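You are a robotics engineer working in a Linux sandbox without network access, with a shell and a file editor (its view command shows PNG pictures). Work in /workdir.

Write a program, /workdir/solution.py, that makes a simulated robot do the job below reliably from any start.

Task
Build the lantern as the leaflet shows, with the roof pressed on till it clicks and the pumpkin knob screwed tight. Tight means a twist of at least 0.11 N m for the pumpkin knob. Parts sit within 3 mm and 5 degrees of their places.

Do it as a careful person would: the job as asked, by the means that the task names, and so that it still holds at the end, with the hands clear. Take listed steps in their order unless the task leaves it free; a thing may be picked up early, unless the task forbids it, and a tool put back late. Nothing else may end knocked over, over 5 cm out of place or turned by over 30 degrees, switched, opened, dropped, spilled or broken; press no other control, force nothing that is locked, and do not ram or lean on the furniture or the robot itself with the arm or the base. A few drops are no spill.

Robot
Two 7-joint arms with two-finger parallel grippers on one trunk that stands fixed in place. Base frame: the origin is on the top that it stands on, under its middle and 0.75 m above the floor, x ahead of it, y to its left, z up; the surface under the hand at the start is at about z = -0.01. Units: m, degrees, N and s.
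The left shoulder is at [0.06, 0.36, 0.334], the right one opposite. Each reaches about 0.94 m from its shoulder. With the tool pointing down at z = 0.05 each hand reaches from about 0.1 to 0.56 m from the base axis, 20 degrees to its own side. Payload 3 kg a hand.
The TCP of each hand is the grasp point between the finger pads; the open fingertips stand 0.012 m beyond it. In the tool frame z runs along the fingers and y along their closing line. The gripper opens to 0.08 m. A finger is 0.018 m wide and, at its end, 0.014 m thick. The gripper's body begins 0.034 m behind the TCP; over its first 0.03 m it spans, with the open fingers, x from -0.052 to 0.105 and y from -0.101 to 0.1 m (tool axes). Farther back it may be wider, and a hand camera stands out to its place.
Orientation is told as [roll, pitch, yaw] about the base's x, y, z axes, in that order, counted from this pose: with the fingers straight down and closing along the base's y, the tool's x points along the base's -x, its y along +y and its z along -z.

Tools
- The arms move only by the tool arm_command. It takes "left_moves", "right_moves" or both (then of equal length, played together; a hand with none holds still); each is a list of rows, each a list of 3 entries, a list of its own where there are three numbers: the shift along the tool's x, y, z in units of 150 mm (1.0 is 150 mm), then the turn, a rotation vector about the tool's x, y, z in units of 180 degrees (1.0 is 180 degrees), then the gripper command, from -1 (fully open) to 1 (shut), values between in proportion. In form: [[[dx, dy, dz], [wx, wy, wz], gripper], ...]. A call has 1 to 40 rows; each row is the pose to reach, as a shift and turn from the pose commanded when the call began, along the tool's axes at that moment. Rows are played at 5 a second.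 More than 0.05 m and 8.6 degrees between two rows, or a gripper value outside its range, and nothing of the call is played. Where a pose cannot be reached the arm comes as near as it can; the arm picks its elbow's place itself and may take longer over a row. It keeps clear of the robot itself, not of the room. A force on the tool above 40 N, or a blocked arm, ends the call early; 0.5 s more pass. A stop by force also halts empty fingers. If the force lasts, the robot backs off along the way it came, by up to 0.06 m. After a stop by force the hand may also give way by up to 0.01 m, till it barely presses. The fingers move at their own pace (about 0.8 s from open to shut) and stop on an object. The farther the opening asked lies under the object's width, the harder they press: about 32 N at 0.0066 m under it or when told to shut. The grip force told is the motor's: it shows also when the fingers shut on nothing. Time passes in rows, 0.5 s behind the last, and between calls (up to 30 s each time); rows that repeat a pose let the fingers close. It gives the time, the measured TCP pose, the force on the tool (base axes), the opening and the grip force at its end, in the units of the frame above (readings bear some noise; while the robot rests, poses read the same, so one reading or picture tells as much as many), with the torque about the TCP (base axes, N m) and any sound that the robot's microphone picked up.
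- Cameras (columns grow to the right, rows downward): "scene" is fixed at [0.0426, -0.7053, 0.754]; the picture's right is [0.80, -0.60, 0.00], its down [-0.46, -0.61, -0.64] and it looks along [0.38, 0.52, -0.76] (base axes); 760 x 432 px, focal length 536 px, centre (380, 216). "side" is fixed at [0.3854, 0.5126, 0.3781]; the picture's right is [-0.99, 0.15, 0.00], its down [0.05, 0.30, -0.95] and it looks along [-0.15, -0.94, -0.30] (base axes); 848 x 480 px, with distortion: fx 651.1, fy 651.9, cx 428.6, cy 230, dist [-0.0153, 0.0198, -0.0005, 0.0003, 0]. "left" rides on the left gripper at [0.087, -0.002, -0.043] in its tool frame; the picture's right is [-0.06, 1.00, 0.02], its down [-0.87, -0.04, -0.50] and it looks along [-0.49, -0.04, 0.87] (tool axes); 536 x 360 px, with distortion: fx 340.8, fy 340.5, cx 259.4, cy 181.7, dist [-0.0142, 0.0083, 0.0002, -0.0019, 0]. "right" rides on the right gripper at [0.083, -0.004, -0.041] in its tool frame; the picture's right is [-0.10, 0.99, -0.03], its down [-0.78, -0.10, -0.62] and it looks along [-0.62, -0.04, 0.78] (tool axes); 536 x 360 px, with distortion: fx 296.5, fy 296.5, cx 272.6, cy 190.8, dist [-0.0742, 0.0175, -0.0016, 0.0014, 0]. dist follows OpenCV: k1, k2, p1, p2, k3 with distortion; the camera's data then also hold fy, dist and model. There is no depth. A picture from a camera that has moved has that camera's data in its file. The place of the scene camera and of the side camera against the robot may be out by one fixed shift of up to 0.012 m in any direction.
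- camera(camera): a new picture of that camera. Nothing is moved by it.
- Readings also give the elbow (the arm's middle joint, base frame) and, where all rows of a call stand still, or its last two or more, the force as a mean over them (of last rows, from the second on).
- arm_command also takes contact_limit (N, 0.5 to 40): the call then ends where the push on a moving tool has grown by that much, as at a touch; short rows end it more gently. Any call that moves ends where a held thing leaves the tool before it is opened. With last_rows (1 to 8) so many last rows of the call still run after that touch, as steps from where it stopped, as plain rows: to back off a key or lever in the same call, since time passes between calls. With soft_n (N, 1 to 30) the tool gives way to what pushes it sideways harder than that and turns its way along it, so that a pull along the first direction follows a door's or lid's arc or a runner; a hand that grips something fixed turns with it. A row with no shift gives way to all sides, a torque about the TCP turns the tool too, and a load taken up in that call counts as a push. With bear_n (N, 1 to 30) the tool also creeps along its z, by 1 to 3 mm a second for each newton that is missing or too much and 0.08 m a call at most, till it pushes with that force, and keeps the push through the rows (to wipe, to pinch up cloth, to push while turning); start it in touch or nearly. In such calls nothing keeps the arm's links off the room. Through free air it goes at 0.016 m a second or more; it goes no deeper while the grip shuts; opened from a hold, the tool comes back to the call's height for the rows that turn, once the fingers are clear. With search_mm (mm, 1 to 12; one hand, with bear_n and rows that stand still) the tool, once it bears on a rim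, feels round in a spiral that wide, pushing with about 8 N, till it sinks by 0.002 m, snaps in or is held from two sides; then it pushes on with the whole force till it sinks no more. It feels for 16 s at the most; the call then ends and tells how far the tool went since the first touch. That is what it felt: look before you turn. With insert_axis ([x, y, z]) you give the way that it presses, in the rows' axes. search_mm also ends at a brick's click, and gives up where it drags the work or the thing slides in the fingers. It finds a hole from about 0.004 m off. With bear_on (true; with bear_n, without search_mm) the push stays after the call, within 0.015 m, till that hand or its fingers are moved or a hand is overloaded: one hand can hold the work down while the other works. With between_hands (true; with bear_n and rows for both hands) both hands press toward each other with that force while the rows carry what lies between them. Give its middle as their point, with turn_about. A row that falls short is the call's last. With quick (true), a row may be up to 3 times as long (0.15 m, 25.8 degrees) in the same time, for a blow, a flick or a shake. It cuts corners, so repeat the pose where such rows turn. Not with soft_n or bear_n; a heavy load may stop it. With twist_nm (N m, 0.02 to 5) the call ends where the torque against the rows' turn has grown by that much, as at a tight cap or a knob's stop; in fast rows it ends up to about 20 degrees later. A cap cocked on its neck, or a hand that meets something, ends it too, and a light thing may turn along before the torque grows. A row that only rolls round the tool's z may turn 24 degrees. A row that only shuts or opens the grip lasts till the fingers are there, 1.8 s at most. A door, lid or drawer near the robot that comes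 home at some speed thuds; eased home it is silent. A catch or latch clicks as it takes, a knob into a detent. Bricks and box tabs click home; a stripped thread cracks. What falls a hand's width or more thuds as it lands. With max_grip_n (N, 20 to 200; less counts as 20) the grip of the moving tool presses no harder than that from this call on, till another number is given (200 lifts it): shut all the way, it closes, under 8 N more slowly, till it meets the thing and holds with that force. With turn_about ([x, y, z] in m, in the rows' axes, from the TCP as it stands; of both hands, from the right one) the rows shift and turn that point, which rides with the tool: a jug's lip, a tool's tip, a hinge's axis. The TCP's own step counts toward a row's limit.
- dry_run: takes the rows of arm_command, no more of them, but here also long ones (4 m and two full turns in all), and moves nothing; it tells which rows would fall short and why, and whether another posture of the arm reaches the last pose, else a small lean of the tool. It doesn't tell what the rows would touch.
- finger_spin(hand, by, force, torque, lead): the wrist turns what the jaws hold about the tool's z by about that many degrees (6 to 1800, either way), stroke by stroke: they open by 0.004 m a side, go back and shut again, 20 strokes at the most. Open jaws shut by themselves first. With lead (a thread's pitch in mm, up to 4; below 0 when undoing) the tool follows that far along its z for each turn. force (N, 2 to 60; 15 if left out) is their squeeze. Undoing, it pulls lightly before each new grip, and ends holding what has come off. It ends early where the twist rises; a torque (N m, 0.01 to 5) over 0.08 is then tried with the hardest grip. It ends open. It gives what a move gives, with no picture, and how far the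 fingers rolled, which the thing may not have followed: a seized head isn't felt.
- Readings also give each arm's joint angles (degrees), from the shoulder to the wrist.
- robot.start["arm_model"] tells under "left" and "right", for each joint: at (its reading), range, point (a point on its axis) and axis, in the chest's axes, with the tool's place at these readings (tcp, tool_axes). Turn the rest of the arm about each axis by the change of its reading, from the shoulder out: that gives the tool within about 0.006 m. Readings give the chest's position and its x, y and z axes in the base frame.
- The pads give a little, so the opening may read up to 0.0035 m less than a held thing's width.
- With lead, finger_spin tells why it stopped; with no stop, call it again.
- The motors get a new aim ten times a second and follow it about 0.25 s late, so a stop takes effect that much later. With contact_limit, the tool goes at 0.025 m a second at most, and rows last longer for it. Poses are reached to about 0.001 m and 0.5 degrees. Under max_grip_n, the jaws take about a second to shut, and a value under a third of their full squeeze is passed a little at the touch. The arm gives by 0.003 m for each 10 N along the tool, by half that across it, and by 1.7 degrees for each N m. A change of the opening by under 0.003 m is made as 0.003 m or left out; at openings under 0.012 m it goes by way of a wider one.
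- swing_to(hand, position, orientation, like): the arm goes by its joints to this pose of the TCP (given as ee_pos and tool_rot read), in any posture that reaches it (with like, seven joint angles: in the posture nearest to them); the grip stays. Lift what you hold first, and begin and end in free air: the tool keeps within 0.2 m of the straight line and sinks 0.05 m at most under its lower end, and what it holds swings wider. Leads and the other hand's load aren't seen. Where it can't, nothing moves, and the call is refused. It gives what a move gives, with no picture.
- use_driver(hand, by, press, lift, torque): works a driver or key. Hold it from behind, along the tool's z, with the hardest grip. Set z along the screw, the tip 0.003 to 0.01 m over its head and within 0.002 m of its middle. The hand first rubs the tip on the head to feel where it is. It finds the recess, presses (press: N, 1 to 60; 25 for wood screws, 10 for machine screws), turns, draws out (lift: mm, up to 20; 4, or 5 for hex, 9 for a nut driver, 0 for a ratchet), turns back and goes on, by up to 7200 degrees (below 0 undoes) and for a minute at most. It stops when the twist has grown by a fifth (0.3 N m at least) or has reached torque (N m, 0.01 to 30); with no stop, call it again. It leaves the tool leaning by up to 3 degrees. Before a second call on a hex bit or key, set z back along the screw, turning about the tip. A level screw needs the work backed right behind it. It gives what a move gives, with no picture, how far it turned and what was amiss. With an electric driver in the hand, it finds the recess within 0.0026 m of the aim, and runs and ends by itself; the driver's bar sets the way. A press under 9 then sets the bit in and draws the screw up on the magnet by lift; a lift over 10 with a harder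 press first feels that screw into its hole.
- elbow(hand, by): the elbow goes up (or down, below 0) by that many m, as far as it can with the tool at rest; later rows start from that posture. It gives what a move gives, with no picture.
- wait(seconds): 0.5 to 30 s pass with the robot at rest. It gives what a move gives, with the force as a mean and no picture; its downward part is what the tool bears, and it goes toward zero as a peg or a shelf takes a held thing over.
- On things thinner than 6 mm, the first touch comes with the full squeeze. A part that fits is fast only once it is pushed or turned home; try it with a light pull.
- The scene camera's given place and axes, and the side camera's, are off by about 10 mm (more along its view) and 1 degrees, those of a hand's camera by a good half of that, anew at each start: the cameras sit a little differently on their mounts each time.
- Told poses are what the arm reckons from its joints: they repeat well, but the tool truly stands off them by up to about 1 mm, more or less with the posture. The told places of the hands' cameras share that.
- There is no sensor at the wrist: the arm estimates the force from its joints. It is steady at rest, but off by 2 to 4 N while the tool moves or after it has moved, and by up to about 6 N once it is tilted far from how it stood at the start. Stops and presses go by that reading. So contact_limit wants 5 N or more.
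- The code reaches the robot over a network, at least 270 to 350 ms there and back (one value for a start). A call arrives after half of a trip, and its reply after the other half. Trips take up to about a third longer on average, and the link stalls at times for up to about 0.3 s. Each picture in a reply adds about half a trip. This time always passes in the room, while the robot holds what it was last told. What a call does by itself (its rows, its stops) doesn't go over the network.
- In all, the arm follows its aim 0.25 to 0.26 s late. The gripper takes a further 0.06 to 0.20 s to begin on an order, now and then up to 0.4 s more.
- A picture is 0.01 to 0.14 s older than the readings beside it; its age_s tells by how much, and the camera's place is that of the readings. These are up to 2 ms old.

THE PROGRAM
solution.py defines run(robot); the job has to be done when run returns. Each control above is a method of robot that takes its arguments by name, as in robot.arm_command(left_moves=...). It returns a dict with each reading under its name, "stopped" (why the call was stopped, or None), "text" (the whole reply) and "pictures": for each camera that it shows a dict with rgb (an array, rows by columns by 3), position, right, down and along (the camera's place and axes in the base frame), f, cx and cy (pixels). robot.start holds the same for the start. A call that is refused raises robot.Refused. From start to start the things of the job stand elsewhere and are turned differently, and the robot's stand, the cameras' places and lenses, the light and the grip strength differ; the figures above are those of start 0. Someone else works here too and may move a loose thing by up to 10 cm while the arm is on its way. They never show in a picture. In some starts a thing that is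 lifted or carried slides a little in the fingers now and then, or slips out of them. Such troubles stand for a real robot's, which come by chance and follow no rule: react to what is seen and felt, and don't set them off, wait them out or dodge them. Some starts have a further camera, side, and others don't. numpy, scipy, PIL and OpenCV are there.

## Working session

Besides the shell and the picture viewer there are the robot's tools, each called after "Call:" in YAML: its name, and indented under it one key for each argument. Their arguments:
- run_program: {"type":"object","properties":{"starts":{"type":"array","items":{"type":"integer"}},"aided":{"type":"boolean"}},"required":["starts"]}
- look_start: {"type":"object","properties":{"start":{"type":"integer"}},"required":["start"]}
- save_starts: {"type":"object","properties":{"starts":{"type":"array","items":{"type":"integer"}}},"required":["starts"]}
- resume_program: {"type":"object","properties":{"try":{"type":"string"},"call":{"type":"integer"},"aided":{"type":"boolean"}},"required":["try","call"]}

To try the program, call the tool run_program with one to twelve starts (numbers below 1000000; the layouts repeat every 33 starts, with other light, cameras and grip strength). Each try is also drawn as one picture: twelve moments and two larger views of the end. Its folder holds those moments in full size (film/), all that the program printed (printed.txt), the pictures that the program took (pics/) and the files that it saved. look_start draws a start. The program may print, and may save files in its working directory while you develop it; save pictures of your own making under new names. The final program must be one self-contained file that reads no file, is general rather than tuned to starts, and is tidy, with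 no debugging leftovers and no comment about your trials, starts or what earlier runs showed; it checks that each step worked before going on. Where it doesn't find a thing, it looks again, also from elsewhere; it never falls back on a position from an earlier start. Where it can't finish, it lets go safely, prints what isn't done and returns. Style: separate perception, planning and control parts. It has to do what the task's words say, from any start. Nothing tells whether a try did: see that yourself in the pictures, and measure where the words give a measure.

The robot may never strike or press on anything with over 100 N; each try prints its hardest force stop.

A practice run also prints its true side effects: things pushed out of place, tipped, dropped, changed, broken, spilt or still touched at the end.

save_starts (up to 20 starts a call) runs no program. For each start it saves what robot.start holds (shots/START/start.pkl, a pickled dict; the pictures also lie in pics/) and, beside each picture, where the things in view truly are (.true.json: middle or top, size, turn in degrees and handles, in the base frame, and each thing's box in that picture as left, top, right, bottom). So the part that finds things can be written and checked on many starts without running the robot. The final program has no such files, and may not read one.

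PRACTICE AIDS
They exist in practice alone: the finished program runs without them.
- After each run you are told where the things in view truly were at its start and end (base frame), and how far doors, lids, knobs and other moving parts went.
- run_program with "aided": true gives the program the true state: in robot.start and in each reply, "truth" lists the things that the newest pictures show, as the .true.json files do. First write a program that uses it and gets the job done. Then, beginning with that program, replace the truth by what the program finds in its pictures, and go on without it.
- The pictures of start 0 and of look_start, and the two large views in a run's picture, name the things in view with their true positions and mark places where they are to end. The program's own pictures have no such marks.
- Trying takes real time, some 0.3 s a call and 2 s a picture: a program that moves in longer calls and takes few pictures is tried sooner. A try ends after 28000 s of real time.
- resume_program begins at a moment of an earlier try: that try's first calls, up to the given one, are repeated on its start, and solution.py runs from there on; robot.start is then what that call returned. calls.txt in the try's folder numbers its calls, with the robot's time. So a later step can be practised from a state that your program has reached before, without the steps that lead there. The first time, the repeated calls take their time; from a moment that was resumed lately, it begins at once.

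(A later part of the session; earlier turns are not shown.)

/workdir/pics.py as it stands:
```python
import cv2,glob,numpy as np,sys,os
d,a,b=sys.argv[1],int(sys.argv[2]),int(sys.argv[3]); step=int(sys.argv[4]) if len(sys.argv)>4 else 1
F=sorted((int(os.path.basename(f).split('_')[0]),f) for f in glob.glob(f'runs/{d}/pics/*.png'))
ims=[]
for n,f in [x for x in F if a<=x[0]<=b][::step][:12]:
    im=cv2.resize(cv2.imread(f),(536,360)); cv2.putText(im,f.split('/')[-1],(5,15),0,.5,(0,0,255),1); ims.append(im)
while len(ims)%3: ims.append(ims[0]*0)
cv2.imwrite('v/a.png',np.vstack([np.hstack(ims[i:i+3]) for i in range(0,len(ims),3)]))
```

```bash
cd /workdir && ls runs/062_start400/pics | grep png | sort -n | tail -190 | tr '\n' ' '; python3 pics.py 062_start400 950 1200 7; cp v/a.png v/s400.png; python3 pics.py 062_start396 395 520 3; cp v/a.png v/s396.png
```

```text
982_right.png 985_left.png 986_right.png 989_left.png 990_right.png 993_left.png 994_right.png 997_left.png 998_right.png 1001_left.png 1002_right.png 1007_left.png 1008_right.png 1012_left.png 1016_left.png 1027_left.png 1028_right.png 1032_left.png 1033_right.png 1036_left.png 1037_right.png 1040_left.png 1041_right.png 1044_left.png 1045_right.png 1048_left.png 1049_right.png 1052_left.png 1053_right.png 1058_left.png 1059_right.png 1063_left.png 1067_left.png 1076_left.png 1080_left.png 1084_left.png 1087_left.png 1092_left.png 1096_left.png 1105_left.png 1106_right.png 1109_left.png 1110_right.png 1113_left.png 1114_right.png 1117_left.png 1118_right.png 1121_left.png 1122_right.png 1125_left.png 1126_right.png 1129_left.png 1130_right.png 1133_left.png 1134_right.png 1137_left.png 1138_right.png 1143_left.png 1144_right.png 1154_right.png 1158_right.png 1172_right.png 1173_left.png 1176_right.png 1177_left.png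 1180_right.png 1181_left.png 1184_right.png 1185_left.png 1188_right.png 1189_left.png 1197_right.png 1198_left.png 1204_right.png 1208_right.png 1220_right.png 1232_left.png 1236_left.png 1247_left.png 1248_right.png 1251_left.png 1252_right.png 1255_left.png 1256_right.png 1259_left.png 1260_right.png 1268_left.png 1269_right.png 1275_left.png 1276_right.png 1282_left.png 1283_right.png 1289_left.png 1290_right.png 1296_left.png 1297_right.png 1303_left.png 1304_right.png 1310_left.png 1311_right.png 1317_left.png 1318_right.png 1325_left.png 1326_right.png 1332_left.png 1333_right.png 1339_left.png 1340_right.png 1346_left.png 1347_right.png 1350_left.png 1351_right.png 1354_left.png 1355_right.png 1358_left.png 1359_right.png 1362_left.png 1363_right.png 1366_left.png 1367_right.png 1373_left.png 1374_right.png 1377_left.png 1378_right.png 1381_left.png 1382_right.png 1385_left.png 1386_right.png 1389_left.png 1390_right.png 1393_left.png 1394_right.png 1400_left.png 1401_right.png 1404_left.png 1405_right.png 1408_left.png 1410_right.png 1413_left.png 1414_right.png 1417_left.png 1418_right.png 1421_left.png 1422_right.png 1428_left.png 1429_right.png 1432_left.png 1433_right.png 1436_left.png 1437_right.png 1440_left.png 1441_right.png 1444_left.png 1445_right.png 1448_left.png 1449_right.png 1455_left.png 1456_right.png 1459_left.png 1460_right.png 1463_left.png 1464_right.png 1467_left.png 1468_right.png 1471_left.png 1472_right.png 1475_left.png 1476_right.png 1482_left.png 1483_right.png 1486_left.png 1487_right.png 1490_left.png 1491_right.png 1494_left.png 1495_right.png 1498_left.png 1499_right.png 1502_left.png 1503_right.png 1509_left.png 1510_right.png 1514_left.png 1515_right.png 1518_left.png 1519_right.png 1522_left.png 1523_right.png 1527_left.png 1528_right.png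 
```

View /workdir/v/s400.png

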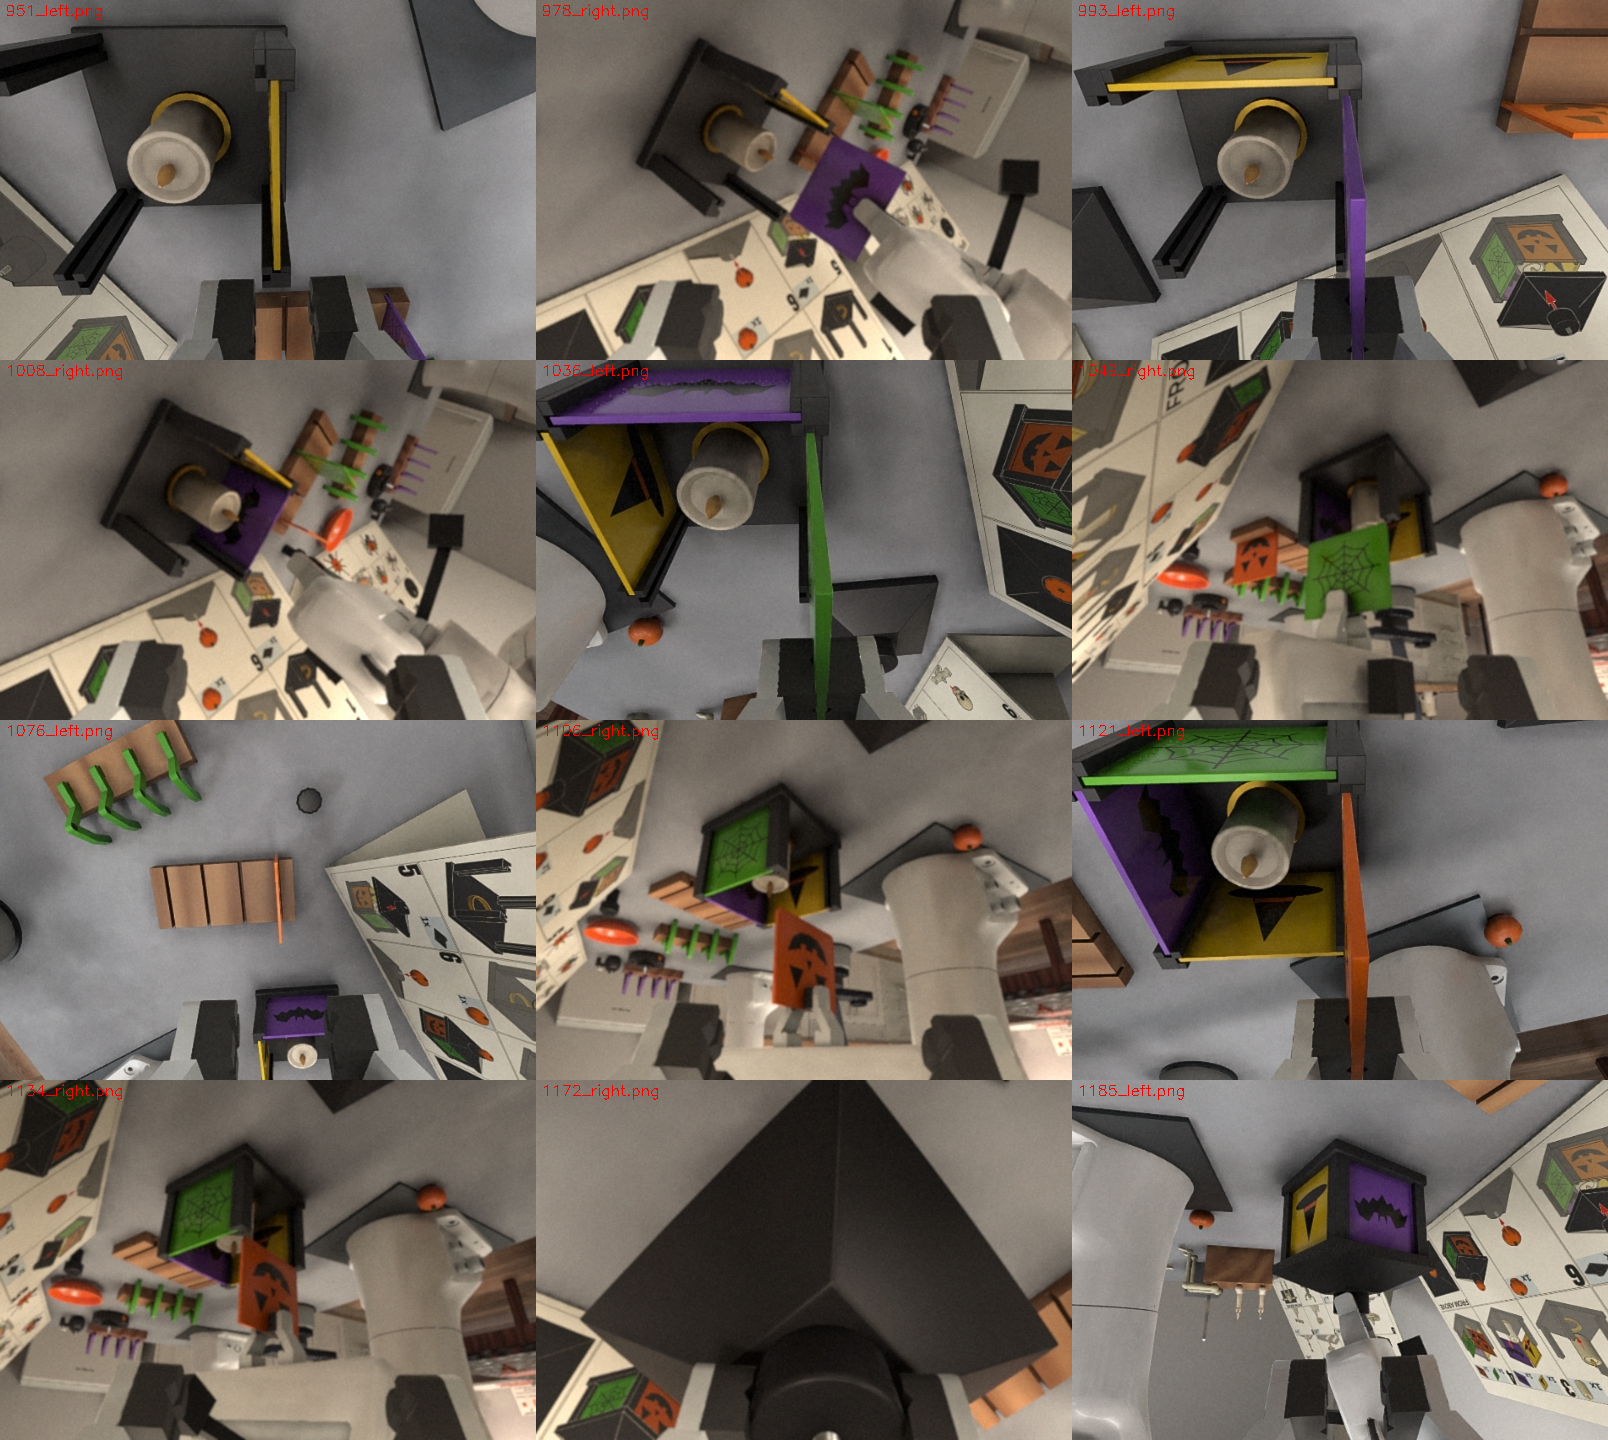

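View /workdir/v/s396.png

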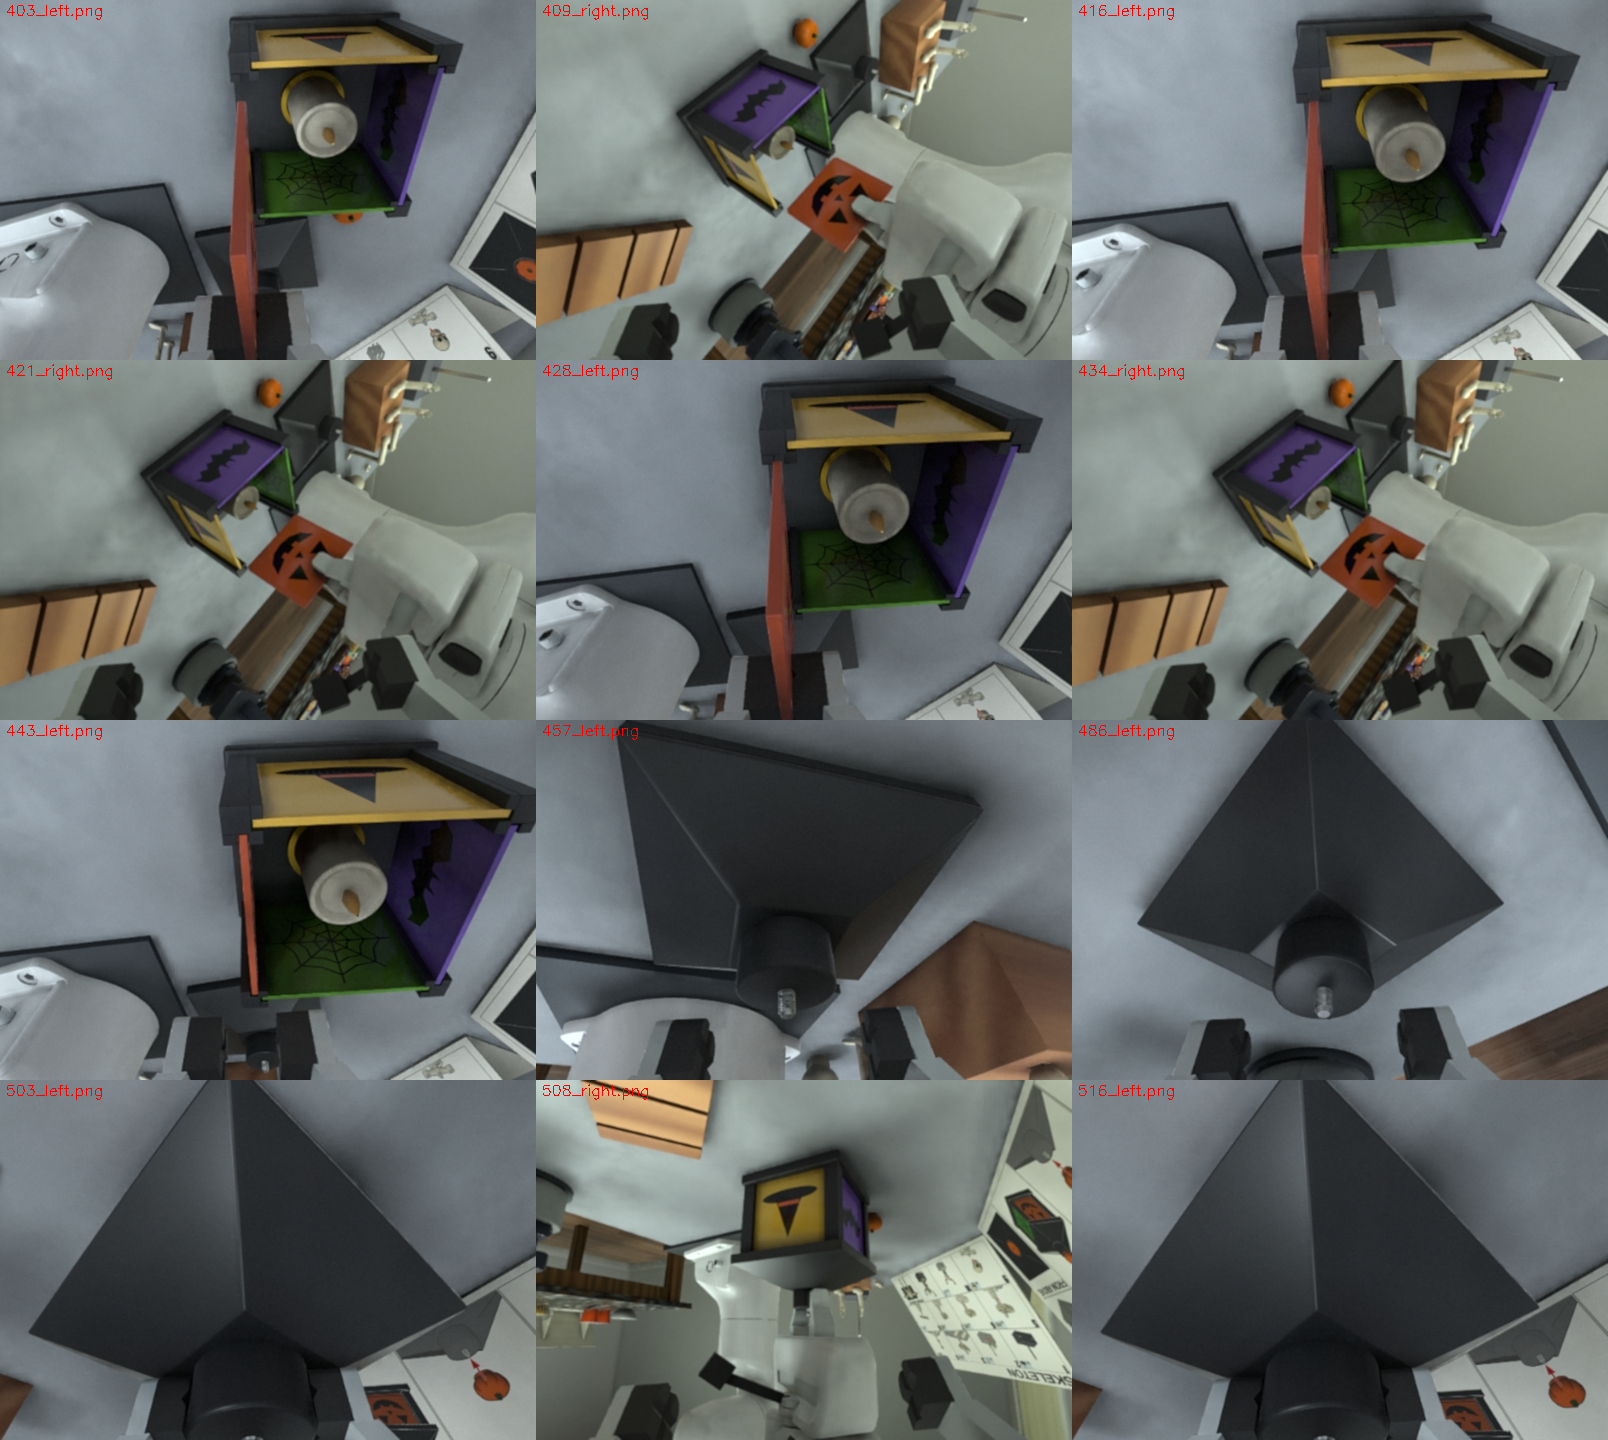

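```bash
cd /workdir && python3 pics.py 062_start400 1137 1158 1; cp v/a.png v/s400b.png; md5sum solution.py runs/062_start400/solution.py
```

```text
6dd7bc99a6a55bf14497cefe33c248f6  solution.py
6dd7bc99a6a55bf14497cefe33c248f6  runs/062_start400/solution.py
```

View /workdir/v/s400b.png

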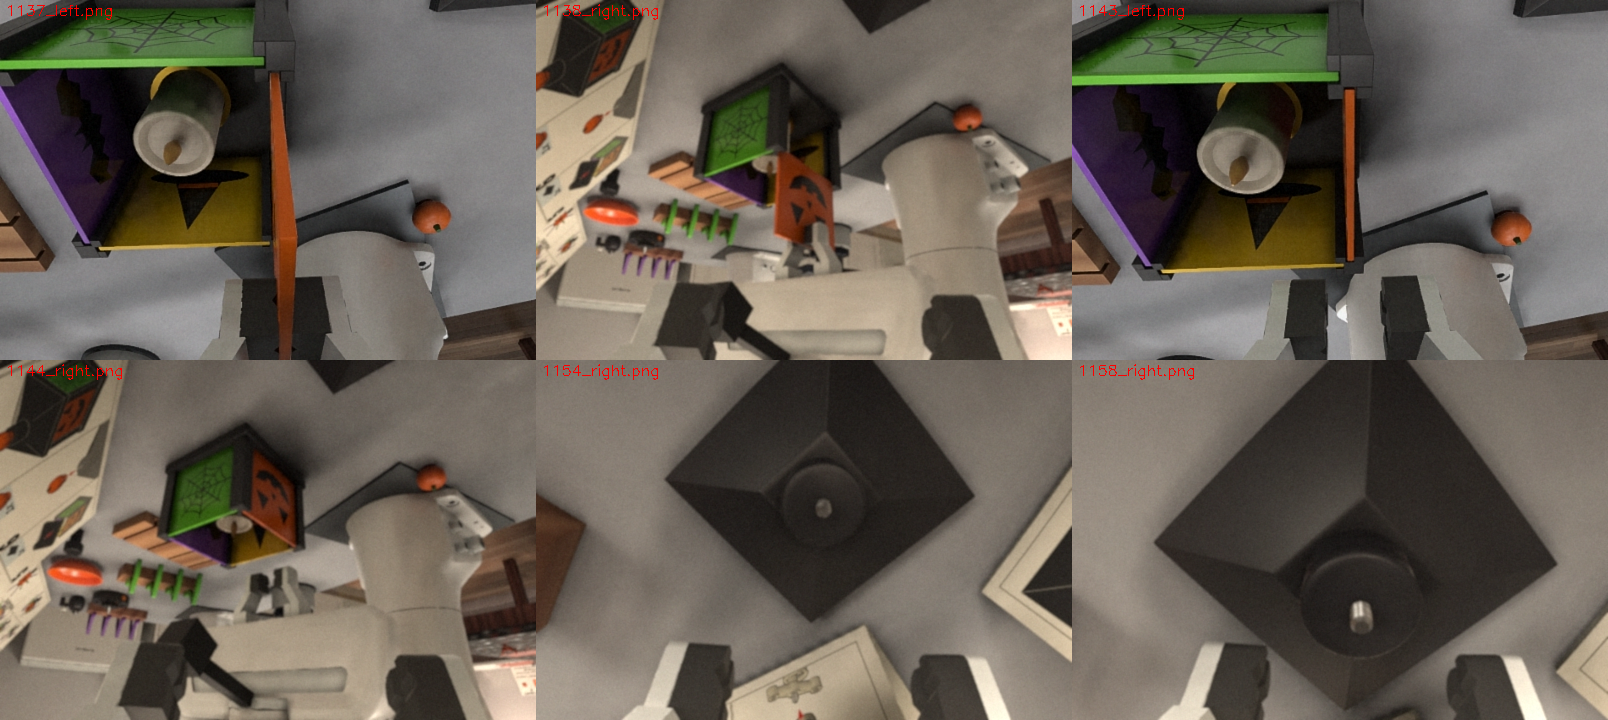

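Call:
run_program:
  starts: [416,417,418,419,420,421,422,423,424,435,439,443]

```text
start 416: the program ran to its end; ended at 1346 s after 757 calls; force stops 0; side effects: none; picture: runs/063_start416/film.png
truly, at the start (base frame, m): lantern frame middle [0.301, -0.258, 0.039], turned -101.0 degrees; battery candle middle [0.266, -0.371, 0.029], turned 13.0 degrees; orange pane middle [0.159, -0.047, 0.038], turned 76.0 degrees; green pane middle [0.293, -0.08, 0.038], turned -104.0 degrees; purple pane middle [0.204, -0.058, 0.038], turned -104.0 degrees; yellow pane middle [0.253, -0.07, 0.038], turned 76.0 degrees; lantern roof middle [0.292, -0.474, 0.024], turned -86.0 degrees; pumpkin knob middle [0.077, -0.473, 0.008], turned -33.0 degrees; skeleton arm middle [0.266, -0.631, 0.089], turned -83.0 degrees; skeleton arm middle [0.223, -0.636, 0.089], turned -83.0 degrees; lantern leaflet middle [0.559, -0.286, 0.126], turned -89.0 degrees; skeleton leaflet middle [0.483, -0.738, 0.126], turned -97.0 degrees; limb holder middle [0.223, -0.64, 0.028], turned -83.0 degrees; thumb knob middle [0.317, 0.028, 0.013], turned 137.0 degrees; skeleton leg middle [0.144, -0.626, 0.038], turned -83.0 degrees; skeleton leg middle [0.149, -0.673, 0.038], turned -83.0 degrees
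truly, at the end (base frame, m): lantern frame middle [0.302, -0.258, 0.039], turned -106.0 degrees; battery candle middle [0.302, -0.259, 0.043], turned 11.0 degrees; orange pane middle [0.288, -0.304, 0.046], turned 164.0 degrees; green pane middle [0.348, -0.272, 0.046], turned -106.0 degrees; purple pane middle [0.315, -0.212, 0.046], turned 164.0 degrees; yellow pane middle [0.255, -0.245, 0.046], turned 74.0 degrees; lantern roof middle [0.302, -0.258, 0.109], turned -16.0 degrees; pumpkin knob middle [0.302, -0.258, 0.146], turned 55.0 degrees; skeleton arm middle [0.266, -0.631, 0.089], turned -83.0 degrees; skeleton arm middle [0.223, -0.636, 0.089], turned -83.0 degrees; pane holder middle [0.265, -0.073, 0.002], turned -104.0 degrees; lantern leaflet middle [0.559, -0.286, 0.126], turned -89.0 degrees; limb holder middle [0.223, -0.64, 0.028], turned -83.0 degrees; skeleton leaflet middle [0.483, -0.738, 0.126], turned -97.0 degrees; skeleton leg middle [0.144, -0.626, 0.038], turned -83.0 degrees; skeleton leg middle [0.149, -0.673, 0.038], turned -83.0 degrees
Setback: neither hand has room to get the knob to its seat
The lantern is built.

start 417: the program ran to its end; ended at 1103 s after 699 calls; force stops 0; side effects: none; picture: runs/063_start417/film.png
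truly, at the start (base frame, m): lantern frame middle [0.4, -0.092, 0.043], turned -34.0 degrees; battery candle middle [0.201, -0.065, 0.033], turned -17.0 degrees; orange pane middle [0.25, 0.057, 0.042], turned 119.0 degrees; green pane middle [0.29, 0.079, 0.042], turned -61.0 degrees; purple pane middle [0.371, 0.124, 0.042], turned -61.0 degrees; yellow pane middle [0.334, 0.103, 0.042], turned 119.0 degrees; lantern roof middle [0.346, -0.308, 0.028], turned -38.0 degrees; pumpkin knob middle [0.173, -0.215, 0.012], turned -123.0 degrees; lantern leaflet middle [0.596, -0.094, 0.13], turned -92.0 degrees; skeleton leaflet middle [0.491, -0.634, 0.13], turned -119.0 degrees; skeleton arm middle [0.277, -0.468, 0.093], turned -89.0 degrees; thumb knob middle [0.463, 0.197, 0.017], turned 100.0 degrees; skeleton arm middle [0.233, -0.469, 0.093], turned -89.0 degrees; sweet dish middle [0.459, 0.337, 0.012], turned 74.0 degrees; limb holder middle [0.233, -0.473, 0.032], turned -89.0 degrees; spider leaflet middle [0.618, 0.484, 0.13], turned -89.0 degrees
truly, at the end (base frame, m): lantern frame middle [0.4, -0.092, 0.043], turned -39.0 degrees; battery candle middle [0.399, -0.092, 0.047], turned -70.0 degrees; orange pane middle [0.37, -0.129, 0.05], turned 141.0 degrees; green pane middle [0.437, -0.122, 0.05], turned -129.0 degrees; purple pane middle [0.429, -0.054, 0.05], turned -39.0 degrees; yellow pane middle [0.362, -0.061, 0.05], turned 51.0 degrees; lantern roof middle [0.4, -0.092, 0.113], turned -39.0 degrees; pumpkin knob middle [0.4, -0.092, 0.15], turned -147.0 degrees; lantern leaflet middle [0.596, -0.094, 0.13], turned -92.0 degrees; pane holder middle [0.312, 0.091, 0.006], turned -61.0 degrees; thumb knob middle [0.463, 0.197, 0.017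], turned 100.0 degrees; green spider leg middle [0.361, 0.267, 0.03], turned -89.0 degrees; green spider leg middle [0.319, 0.266, 0.03], turned -89.0 degrees; skeleton leg middle [0.156, -0.45, 0.042], turned -89.0 degrees; skeleton arm middle [0.277, -0.468, 0.093], turned -89.0 degrees; green spider leg middle [0.277, 0.266, 0.03], turned -89.0 degrees
The lantern is built.

start 418: the program ran to its end; ended at 1381 s after 792 calls; force stops 0; side effects: none; picture: runs/063_start418/film.png
truly, at the start (base frame, m): lantern frame middle [0.243, -0.134, 0.037], turned -178.0 degrees; battery candle middle [0.325, -0.278, 0.026], turned 94.0 degrees; orange pane middle [0.383, -0.221, 0.035], turned 169.0 degrees; green pane middle [0.41, -0.085, 0.035], turned -11.0 degrees; purple pane middle [0.392, -0.175, 0.035], turned -11.0 degrees; yellow pane middle [0.402, -0.126, 0.035], turned 169.0 degrees; lantern roof middle [0.215, 0.029, 0.022], turned -177.0 degrees; pumpkin knob middle [0.201, -0.319, 0.005], turned -16.0 degrees; lantern leaflet middle [0.615, -0.047, 0.123], turned -93.0 degrees; skeleton leaflet middle [0.482, -0.631, 0.123], turned -94.0 degrees; skeleton arm middle [0.284, -0.475, 0.086], turned -88.0 degrees; skeleton arm middle [0.24, -0.477, 0.086], turned -88.0 degrees; limb holder middle [0.24, -0.481, 0.026], turned -88.0 degrees; skeleton leg middle [0.164, -0.507, 0.035], turned -88.0 degrees; skeleton leg middle [0.162, -0.459, 0.035], turned -88.0 degrees; thumb knob middle [0.471, 0.203, 0.01], turned 48.0 degrees
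truly, at the end (base frame, m): lantern frame middle [0.244, -0.133, 0.037], turned 174.0 degrees; battery candle middle [0.243, -0.134, 0.04], turned -32.0 degrees; orange pane middle [0.195, -0.128, 0.043], turned 84.0 degrees; green pane middle [0.239, -0.181, 0.043], turned 174.0 degrees; purple pane middle [0.291, -0.137, 0.043], turned 84.0 degrees; yellow pane middle [0.248, -0.085, 0.043], turned -6.0 degrees; lantern roof middle [0.244, -0.133, 0.107], turned 174.0 degrees; pumpkin knob middle [0.244, -0.133, 0.144], turned -141.0 degrees; pane holder middle [0.397, -0.151, 0.0], turned -11.0 degrees; skeleton arm middle [0.284, -0.475, 0.086], turned -88.0 degrees; skeleton arm middle [0.24, -0.477, 0.086], turned -88.0 degrees; lantern leaflet middle [0.615, -0.047, 0.123], turned -93.0 degrees; limb holder middle [0.24, -0.481, 0.026], turned -88.0 degrees; skeleton leg middle [0.162, -0.459, 0.035], turned -88.0 degrees; skeleton leg middle [0.164, -0.507, 0.035], turned -88.0 degrees; skeleton leaflet middle [0.482, -0.631, 0.123], turned -94.0 degrees
Setback: the candle was not where it had been
The lantern is built.

start 419: the program ran to its end; ended at 1298 s after 729 calls; force stops 0; side effects: none; picture: runs/063_start419/film.png
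truly, at the start (base frame, m): lantern frame middle [0.318, -0.426, 0.045], turned 106.0 degrees; battery candle middle [0.018, -0.531, 0.035], turned -27.0 degrees; orange pane middle [0.344, -0.224, 0.044], turned 75.0 degrees; green pane middle [0.255, -0.201, 0.044], turned -105.0 degrees; purple pane middle [0.21, -0.189, 0.044], turned -105.0 degrees; yellow pane middle [0.303, -0.213, 0.044], turned 75.0 degrees; lantern roof middle [0.285, -0.593, 0.03], turned -90.0 degrees; pumpkin knob middle [0.1, -0.634, 0.014], turned 52.0 degrees; spider leaflet middle [0.553, 0.118, 0.132], turned -83.0 degrees; lantern leaflet middle [0.525, -0.427, 0.132], turned -97.0 degrees; sweet dish middle [0.406, -0.025, 0.014], turned 94.0 degrees; thumb knob middle [0.341, -0.136, 0.019], turned 93.0 degrees; green spider leg middle [0.307, -0.074, 0.032], turned -92.0 degrees; spider body middle [0.317, 0.108, 0.025], turned -54.0 degrees; green spider leg middle [0.265, -0.073, 0.032], turned -92.0 degrees; skeleton arm middle [0.189, -0.805, 0.095], turned -92.0 degrees
truly, at the end (base frame, m): lantern frame middle [0.318, -0.394, 0.045], turned 102.0 degrees; battery candle middle [0.318, -0.395, 0.049], turned 75.0 degrees; orange pane middle [0.271, -0.405, 0.052], turned -78.0 degrees; green pane middle [0.328, -0.442, 0.052], turned -168.0 degrees; purple pane middle [0.365, -0.384, 0.052], turned -78.0 degrees; yellow pane middle [0.308, -0.347, 0.052], turned -168.0 degrees; lantern roof middle [0.318, -0.394, 0.116], turned -78.0 degrees; pumpkin knob middle [0.318, -0.394, 0.152], turned 169.0 degrees; lantern leaflet middle [0.525, -0.427, 0.132], turned -97.0 degrees; thumb knob middle [0.341, -0.136, 0.019], turned 93.0 degrees; pane holder middle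 [0.279, -0.207, 0.008], turned -105.0 degrees; green spider leg middle [0.307, -0.074, 0.032], turned -92.0 degrees; green spider leg middle [0.265, -0.073, 0.032], turned -92.0 degrees; sweet dish middle [0.406, -0.025, 0.014], turned 94.0 degrees; green spider leg middle [0.223, -0.072, 0.032], turned -92.0 degrees; green leg holder middle [0.245, -0.044, 0.012], turned -92.0 degrees
Setback: the frame was not where it had been
Setback: the frame was not where it had been
The lantern is built.

start 420: the program ran to its end; ended at 1253 s after 781 calls; force stops 0; side effects: none; picture: runs/063_start420/film.png
truly, at the start (base frame, m): lantern frame middle [0.277, -0.111, 0.044], turned -94.0 degrees; battery candle middle [0.18, -0.289, 0.033], turned 2.0 degrees; orange pane middle [0.361, -0.301, 0.042], turned -81.0 degrees; green pane middle [0.309, -0.31, 0.042], turned -81.0 degrees; purple pane middle [0.263, -0.317, 0.042], turned -81.0 degrees; yellow pane middle [0.4, -0.295, 0.042], turned -81.0 degrees; lantern roof middle [0.203, 0.057, 0.029], turned 95.0 degrees; pumpkin knob middle [0.256, -0.426, 0.012], turned 169.0 degrees; skeleton leaflet middle [0.428, -0.633, 0.13], turned -111.0 degrees; lantern leaflet middle [0.589, -0.147, 0.13], turned -89.0 degrees; skeleton arm middle [0.221, -0.494, 0.093], turned -94.0 degrees; skeleton arm middle [0.177, -0.49, 0.093], turned -94.0 degrees; limb holder middle [0.176, -0.494, 0.033], turned -94.0 degrees; thumb knob middle [0.457, 0.204, 0.017], turned 115.0 degrees; stone tomb middle [0.135, -0.645, 0.087], turned -121.0 degrees; skeleton leg middle [0.098, -0.512, 0.042], turned -94.0 degrees
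truly, at the end (base frame, m): lantern frame middle [0.278, -0.11, 0.044], turned -106.0 degrees; battery candle middle [0.277, -0.11, 0.047], turned -43.0 degrees; orange pane middle [0.231, -0.097, 0.05], turned -106.0 degrees; green pane middle [0.265, -0.157, 0.05], turned 164.0 degrees; purple pane middle [0.324, -0.123, 0.05], turned -106.0 degrees; yellow pane middle [0.291, -0.064, 0.05], turned 164.0 degrees; lantern roof middle [0.278, -0.11, 0.114], turned 74.0 degrees; pumpkin knob middle [0.278, -0.11, 0.151], turned -162.0 degrees; pane holder middle [0.337, -0.305, 0.007], turned -81.0 degrees; lantern leaflet middle [0.589, -0.147, 0.13], turned -89.0 degrees; skeleton arm middle [0.221, -0.494, 0.093], turned -94.0 degrees; skeleton arm middle [0.177, -0.49, 0.093], turned -94.0 degrees; skeleton leaflet middle [0.428, -0.633, 0.13], turned -111.0 degrees; green spider leg middle [0.289, 0.237, 0.03], turned -94.0 degrees; green spider leg middle [0.33, 0.234, 0.03], turned -94.0 degrees; limb holder middle [0.176, -0.494, 0.033], turned -94.0 degrees
Setback: the orange pane slipped out of the fingers
The lantern is built.

start 421: the program ran to its end; ended at 1362 s after 773 calls; force stops 0; side effects: none; picture: runs/063_start421/film.png
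truly, at the start (base frame, m): lantern frame middle [0.339, -0.249, 0.042], turned 168.0 degrees; battery candle middle [0.229, -0.331, 0.031], turned -124.0 degrees; orange pane middle [0.355, -0.514, 0.041], turned -5.0 degrees; green pane middle [0.368, -0.376, 0.041], turned 175.0 degrees; purple pane middle [0.364, -0.422, 0.041], turned 175.0 degrees; yellow pane middle [0.359, -0.472, 0.041], turned -5.0 degrees; lantern roof middle [0.349, -0.099, 0.027], turned -97.0 degrees; pumpkin knob middle [0.11, -0.25, 0.01], turned 106.0 degrees; pane holder middle [0.361, -0.447, 0.005], turned 175.0 degrees; thumb knob middle [0.47, 0.027, 0.015], turned 34.0 degrees; lantern leaflet middle [0.587, -0.277, 0.129], turned -91.0 degrees; skeleton arm middle [0.2, -0.627, 0.092], turned -97.0 degrees; sweet dish middle [0.485, 0.122, 0.01], turned 83.0 degrees; skeleton arm middle [0.156, -0.622, 0.092], turned -97.0 degrees; green spider leg middle [0.378, 0.091, 0.028], turned -97.0 degrees; skeleton leaflet middle [0.383, -0.808, 0.129], turned -144.0 degrees
truly, at the end (base frame, m): lantern frame middle [0.34, -0.248, 0.042], turned 162.0 degrees; battery candle middle [0.339, -0.248, 0.045], turned -52.0 degrees; orange pane middle [0.325, -0.294, 0.049], turned -18.0 degrees; green pane middle [0.385, -0.262, 0.049], turned -108.0 degrees; purple pane middle [0.354, -0.202, 0.049], turned 162.0 degrees; yellow pane middle [0.294, -0.233, 0.049], turned 72.0 degrees; lantern roof middle [0.34, -0.248, 0.112], turned -108.0 degrees; pumpkin knob middle [0.34, -0.248, 0.149], turned 56.0 degrees; pane holder middle [0.361, -0.443, 0.005], turned 174.0 degrees; lantern leaflet middle [0.587, -0.277, 0.129], turned -91.0 degrees; skeleton arm middle [0.2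, -0.627, 0.092], turned -97.0 degrees; skeleton arm middle [0.156, -0.622, 0.092], turned -97.0 degrees; limb holder middle [0.155, -0.626, 0.031], turned -97.0 degrees; thumb knob middle [0.47, 0.027, 0.015], turned 34.0 degrees; skeleton leg middle [0.082, -0.593, 0.041], turned -97.0 degrees; green spider leg middle [0.378, 0.091, 0.028], turned -97.0 degrees
Setback: the left hand did not get hold of the knob
The lantern is built.

start 422: the program ran to its end; ended at 1176 s after 732 calls; force stops 0; side effects: none; picture: runs/063_start422/film.png
truly, at the start (base frame, m): lantern frame middle [0.148, -0.166, 0.038], turned 32.0 degrees; battery candle middle [0.311, -0.008, 0.028], turned 142.0 degrees; orange pane middle [0.204, 0.089, 0.037], turned -94.0 degrees; green pane middle [0.246, 0.086, 0.037], turned -94.0 degrees; purple pane middle [0.108, 0.097, 0.037], turned -94.0 degrees; yellow pane middle [0.154, 0.093, 0.037], turned -94.0 degrees; lantern roof middle [0.254, -0.343, 0.023], turned -176.0 degrees; pumpkin knob middle [0.337, -0.16, 0.007], turned -135.0 degrees; lantern leaflet middle [0.51, -0.087, 0.125], turned -84.0 degrees; skeleton leaflet middle [0.469, -0.593, 0.125], turned -131.0 degrees; skeleton arm middle [0.253, -0.469, 0.088], turned -83.0 degrees; skeleton arm middle [0.21, -0.474, 0.088], turned -83.0 degrees; limb holder middle [0.21, -0.478, 0.027], turned -83.0 degrees
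truly, at the end (base frame, m): lantern frame middle [0.148, -0.166, 0.038], turned 29.0 degrees; battery candle middle [0.148, -0.166, 0.042], turned 170.0 degrees; orange pane middle [0.107, -0.19, 0.045], turned 119.0 degrees; green pane middle [0.171, -0.208, 0.045], turned -151.0 degrees; purple pane middle [0.19, -0.143, 0.045], turned 119.0 degrees; yellow pane middle [0.125, -0.125, 0.045], turned 29.0 degrees; lantern roof middle [0.148, -0.166, 0.109], turned 119.0 degrees; pumpkin knob middle [0.148, -0.166, 0.145], turned 134.0 degrees; pane holder middle [0.179, 0.091, 0.001], turned -95.0 degrees; skeleton leg middle [0.131, -0.464, 0.037], turned -83.0 degrees; skeleton arm middle [0.21, -0.474, 0.088], turned -83.0 degrees; skeleton arm middle [0.253, -0.469, 0.088], turned -83.0 degrees; limb holder middle [0.21, -0.478, 0.027], turned -83.0 degrees; skeleton leg middle [0.136, -0.511, 0.037], turned -83.0 degrees; lantern leaflet middle [0.51, -0.087, 0.125], turned -84.0 degrees; skull middle [0.004, -0.519, 0.015], turned -120.0 degrees
The lantern is built.

start 423: the program ran to its end; ended at 1277 s after 797 calls; force stops 0; side effects: none; picture: runs/063_start423/film.png
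truly, at the start (base frame, m): lantern frame middle [0.291, -0.127, 0.046], turned -98.0 degrees; battery candle middle [0.174, -0.101, 0.035], turned 24.0 degrees; orange pane middle [0.271, -0.321, 0.044], turned 98.0 degrees; green pane middle [0.367, -0.308, 0.044], turned 98.0 degrees; purple pane middle [0.317, -0.315, 0.044], turned -82.0 degrees; yellow pane middle [0.408, -0.303, 0.044], turned -82.0 degrees; lantern roof middle [0.243, 0.055, 0.031], turned 87.0 degrees; pumpkin knob middle [0.156, -0.254, 0.014], turned 15.0 degrees; lantern leaflet middle [0.562, -0.181, 0.132], turned -88.0 degrees; skeleton arm middle [0.22, -0.493, 0.095], turned -90.0 degrees; skeleton leaflet middle [0.398, -0.63, 0.132], turned -115.0 degrees; skeleton arm middle [0.176, -0.493, 0.095], turned -90.0 degrees; limb holder middle [0.176, -0.497, 0.035], turned -90.0 degrees; pane holder middle [0.342, -0.312, 0.009], turned -82.0 degrees; skeleton leg middle [0.099, -0.473, 0.044], turned -90.0 degrees; skeleton leg middle [0.099, -0.521, 0.044], turned -90.0 degrees
truly, at the end (base frame, m): lantern frame middle [0.359, -0.15, 0.046], turned -111.0 degrees; battery candle middle [0.359, -0.151, 0.049], turned 109.0 degrees; orange pane middle [0.342, -0.196, 0.052], turned -21.0 degrees; green pane middle [0.404, -0.168, 0.052], turned 70.0 degrees; purple pane middle [0.376, -0.105, 0.052], turned -21.0 degrees; yellow pane middle [0.314, -0.134, 0.052], turned -111.0 degrees; lantern roof middle [0.359, -0.15, 0.116], turned 69.0 degrees; pumpkin knob middle [0.359, -0.15, 0.153], turned -51.0 degrees; lantern leaflet middle [0.562, -0.181, 0.132], turned -88.0 degrees; pane holder middle [0.341, -0.312, 0.009], turned -82.0 degrees; skeleton arm middle [0.176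, -0.493, 0.095], turned -90.0 degrees; skeleton arm middle [0.22, -0.493, 0.095], turned -90.0 degrees; skeleton leg middle [0.099, -0.473, 0.044], turned -90.0 degrees; thumb knob middle [0.387, 0.144, 0.019], turned 44.0 degrees; limb holder middle [0.176, -0.497, 0.035], turned -90.0 degrees; skeleton leg middle [0.099, -0.521, 0.044], turned -90.0 degrees
Setback: the frame was not where it had been
The lantern is built.

start 424: the program ran to its end; ended at 1280 s after 806 calls; force stops 0; side effects: none; picture: runs/063_start424/film.png
truly, at the start (base frame, m): lantern frame middle [0.356, -0.251, 0.039], turned -173.0 degrees; battery candle middle [0.202, -0.297, 0.028], turned 94.0 degrees; orange pane middle [0.351, -0.092, 0.037], turned -82.0 degrees; green pane middle [0.256, -0.105, 0.037], turned -82.0 degrees; purple pane middle [0.393, -0.086, 0.037], turned -82.0 degrees; yellow pane middle [0.301, -0.099, 0.037], turned -82.0 degrees; lantern roof middle [0.351, -0.474, 0.024], turned 119.0 degrees; pumpkin knob middle [0.172, -0.418, 0.007], turned -67.0 degrees; lantern leaflet middle [0.606, -0.144, 0.125], turned -77.0 degrees; skeleton arm middle [0.318, -0.63, 0.088], turned -84.0 degrees; skeleton arm middle [0.274, -0.635, 0.088], turned -84.0 degrees; thumb knob middle [0.378, 0.028, 0.012], turned 85.0 degrees; limb holder middle [0.274, -0.639, 0.028], turned -84.0 degrees; skeleton leg middle [0.196, -0.624, 0.037], turned -84.0 degrees; pane holder middle [0.326, -0.095, 0.002], turned -82.0 degrees; skeleton leg middle [0.201, -0.671, 0.037], turned -84.0 degrees
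truly, at the end (base frame, m): lantern frame middle [0.354, -0.251, 0.039], turned -179.0 degrees; battery candle middle [0.353, -0.252, 0.042], turned 35.0 degrees; orange pane middle [0.306, -0.253, 0.045], turned -89.0 degrees; green pane middle [0.355, -0.299, 0.045], turned -179.0 degrees; purple pane middle [0.402, -0.25, 0.045], turned -89.0 degrees; yellow pane middle [0.352, -0.203, 0.045], turned -179.0 degrees; lantern roof middle [0.354, -0.251, 0.109], turned 91.0 degrees; pumpkin knob middle [0.354, -0.251, 0.146], turned 85.0 degrees; pane holder middle [0.328, -0.095, 0.002], turned -82.0 degrees; lantern leaflet middle [0.606, -0.144, 0.125], turned -77.0 degrees; green spider leg middle [0.208, 0.096, 0.025], turned -84.0 degrees; thumb knob middle [0.378, 0.028, 0.012], turned 85.0 degrees; green spider leg middle [0.25, 0.1, 0.025], turned -84.0 degrees; green spider leg middle [0.292, 0.105, 0.025], turned -84.0 degrees; green leg holder middle [0.268, 0.131, 0.005], turned -84.0 degrees; green spider leg middle [0.333, 0.109, 0.025], turned -84.0 degrees
The lantern is built.

start 435: the program ran to its end; ended at 1231 s after 770 calls; force stops 0; side effects: none; picture: runs/063_start435/film.png
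truly, at the start (base frame, m): lantern frame middle [0.357, -0.325, 0.037], turned -130.0 degrees; battery candle middle [0.176, -0.439, 0.027], turned -105.0 degrees; orange pane middle [0.243, -0.536, 0.036], turned 87.0 degrees; green pane middle [0.339, -0.542, 0.036], turned 87.0 degrees; purple pane middle [0.289, -0.539, 0.036], turned -93.0 degrees; yellow pane middle [0.381, -0.544, 0.036], turned -93.0 degrees; lantern roof middle [0.297, -0.146, 0.022], turned -92.0 degrees; pumpkin knob middle [0.065, -0.478, 0.006], turned 48.0 degrees; thumb knob middle [0.424, -0.017, 0.011], turned 82.0 degrees; lantern leaflet middle [0.579, -0.281, 0.124], turned -94.0 degrees; skeleton arm middle [0.279, -0.69, 0.087], turned -86.0 degrees; pane holder middle [0.314, -0.54, 0.0], turned -93.0 degrees; skeleton arm middle [0.235, -0.693, 0.087], turned -86.0 degrees; sweet dish middle [0.424, 0.098, 0.005], turned 94.0 degrees; skeleton leg middle [0.157, -0.678, 0.036], turned -86.0 degrees; green spider leg middle [0.325, 0.048, 0.024], turned -86.0 degrees
truly, at the end (base frame, m): lantern frame middle [0.359, -0.324, 0.037], turned -145.0 degrees; battery candle middle [0.358, -0.325, 0.041], turned -99.0 degrees; orange pane middle [0.32, -0.353, 0.044], turned 125.0 degrees; green pane middle [0.387, -0.364, 0.044], turned -145.0 degrees; purple pane middle [0.398, -0.296, 0.044], turned -55.0 degrees; yellow pane middle [0.33, -0.285, 0.044], turned -145.0 degrees; lantern roof middle [0.359, -0.324, 0.107], turned -145.0 degrees; pumpkin knob middle [0.359, -0.324, 0.144], turned -142.0 degrees; lantern leaflet middle [0.579, -0.281, 0.124], turned -94.0 degrees; pane holder middle [0.314, -0.54, 0.0], turned -93.0 degrees; skeleton arm middle [0.279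, -0.69, 0.087], turned -86.0 degrees; skeleton arm middle [0.235, -0.693, 0.087], turned -86.0 degrees; limb holder middle [0.235, -0.697, 0.026], turned -86.0 degrees; thumb knob middle [0.424, -0.017, 0.011], turned 82.0 degrees; skeleton leg middle [0.157, -0.678, 0.036], turned -86.0 degrees; skeleton leg middle [0.16, -0.726, 0.036], turned -86.0 degrees
The lantern is built.

start 439: the program ran to its end; ended at 1443 s after 855 calls; force stops 0; side effects: none; picture: runs/063_start439/film.png
truly, at the start (base frame, m): lantern frame middle [0.357, -0.206, 0.041], turned -120.0 degrees; battery candle middle [0.125, -0.452, 0.03], turned -62.0 degrees; orange pane middle [0.341, -0.033, 0.04], turned 87.0 degrees; green pane middle [0.433, -0.038, 0.04], turned -93.0 degrees; purple pane middle [0.392, -0.036, 0.04], turned 87.0 degrees; yellow pane middle [0.295, -0.031, 0.04], turned -93.0 degrees; lantern roof middle [0.347, -0.378, 0.026], turned 101.0 degrees; pumpkin knob middle [0.184, -0.254, 0.009], turned -102.0 degrees; lantern leaflet middle [0.584, -0.275, 0.128], turned -88.0 degrees; thumb knob middle [0.377, 0.14, 0.014], turned 112.0 degrees; pane holder middle [0.366, -0.034, 0.004], turned -93.0 degrees; sweet dish middle [0.429, 0.213, 0.009], turned 93.0 degrees; green spider leg middle [0.329, 0.166, 0.027], turned -87.0 degrees; skeleton arm middle [0.268, -0.571, 0.091], turned -87.0 degrees; spider leaflet middle [0.58, 0.391, 0.128], turned -87.0 degrees; green spider leg middle [0.287, 0.164, 0.027], turned -87.0 degrees
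truly, at the end (base frame, m): lantern frame middle [0.357, -0.206, 0.041], turned -126.0 degrees; battery candle middle [0.357, -0.206, 0.044], turned -158.0 degrees; orange pane middle [0.33, -0.245, 0.048], turned 144.0 degrees; green pane middle [0.396, -0.234, 0.048], turned -126.0 degrees; purple pane middle [0.385, -0.167, 0.048], turned 144.0 degrees; yellow pane middle [0.318, -0.178, 0.048], turned -126.0 degrees; lantern roof middle [0.357, -0.206, 0.111], turned 54.0 degrees; pumpkin knob middle [0.357, -0.206, 0.148], turned -4.0 degrees; lantern leaflet middle [0.584, -0.275, 0.128], turned -88.0 degrees; pane holder middle [0.366, -0.034, 0.004], turned -93.0 degrees; green spider leg middle [0.204, 0.16, 0.027], turned -87.0 degrees; green spider leg middle [0.246, 0.162, 0.027], turned -87.0 degrees; thumb knob middle [0.377, 0.14, 0.014], turned 112.0 degrees; green spider leg middle [0.287, 0.164, 0.027], turned -87.0 degrees; skeleton arm middle [0.268, -0.571, 0.091], turned -87.0 degrees; skeleton arm middle [0.224, -0.573, 0.091], turned -87.0 degrees
Setback: neither hand has room to get the candle to its seat
Setback: neither hand has room to get the candle to its seat
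Setback: neither hand has room to get the candle to its seat
Setback: the candle was not where it had been
The lantern is built.

start 443: the program ran to its end; ended at 1271 s after 750 calls; force stops 0; side effects: none; picture: runs/063_start443/film.png
truly, at the start (base frame, m): lantern frame middle [0.21, -0.252, 0.038], turned 44.0 degrees; battery candle middle [0.195, -0.062, 0.028], turned 79.0 degrees; orange pane middle [0.37, 0.016, 0.037], turned -111.0 degrees; green pane middle [0.324, 0.034, 0.037], turned -111.0 degrees; purple pane middle [0.281, 0.051, 0.037], turned -111.0 degrees; yellow pane middle [0.409, 0.001, 0.037], turned -111.0 degrees; lantern roof middle [0.385, -0.28, 0.023], turned -12.0 degrees; pumpkin knob middle [0.362, -0.066, 0.007], turned 91.0 degrees; lantern leaflet middle [0.608, -0.143, 0.125], turned -82.0 degrees; skeleton arm middle [0.32, -0.498, 0.088], turned -83.0 degrees; skeleton arm middle [0.276, -0.503, 0.088], turned -83.0 degrees; pane holder middle [0.347, 0.025, 0.001], turned -111.0 degrees; thumb knob middle [0.429, 0.168, 0.012], turned 136.0 degrees; limb holder middle [0.276, -0.507, 0.027], turned -83.0 degrees; skeleton leg middle [0.203, -0.54, 0.037], turned -83.0 degrees; skeleton leaflet middle [0.544, -0.63, 0.125], turned -84.0 degrees
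truly, at the end (base frame, m): lantern frame middle [0.212, -0.147, 0.038], turned 40.0 degrees; battery candle middle [0.212, -0.148, 0.042], turned 151.0 degrees; orange pane middle [0.175, -0.178, 0.045], turned -50.0 degrees; green pane middle [0.243, -0.185, 0.045], turned -140.0 degrees; purple pane middle [0.249, -0.116, 0.045], turned -50.0 degrees; yellow pane middle [0.181, -0.111, 0.045], turned -140.0 degrees; lantern roof middle [0.212, -0.147, 0.108], turned 40.0 degrees; pumpkin knob middle [0.212, -0.147, 0.145], turned 71.0 degrees; skeleton arm middle [0.32, -0.498, 0.088], turned -83.0 degrees; skeleton arm middle [0.276, -0.503, 0.088], turned -83.0 degrees; pane holder middle [0.347, 0.025, 0.001], turned -112.0 degrees; limb holder middle [0.276, -0.507, 0.027], turned -83.0 degrees; lantern leaflet middle [0.608, -0.143, 0.125], turned -82.0 degrees; skeleton leg middle [0.197, -0.492, 0.037], turned -83.0 degrees; skeleton leg middle [0.203, -0.54, 0.037], turned -83.0 degrees; skeleton leaflet middle [0.544, -0.63, 0.125], turned -84.0 degrees
Setback: the candle was not where it had been
The lantern is built.
```

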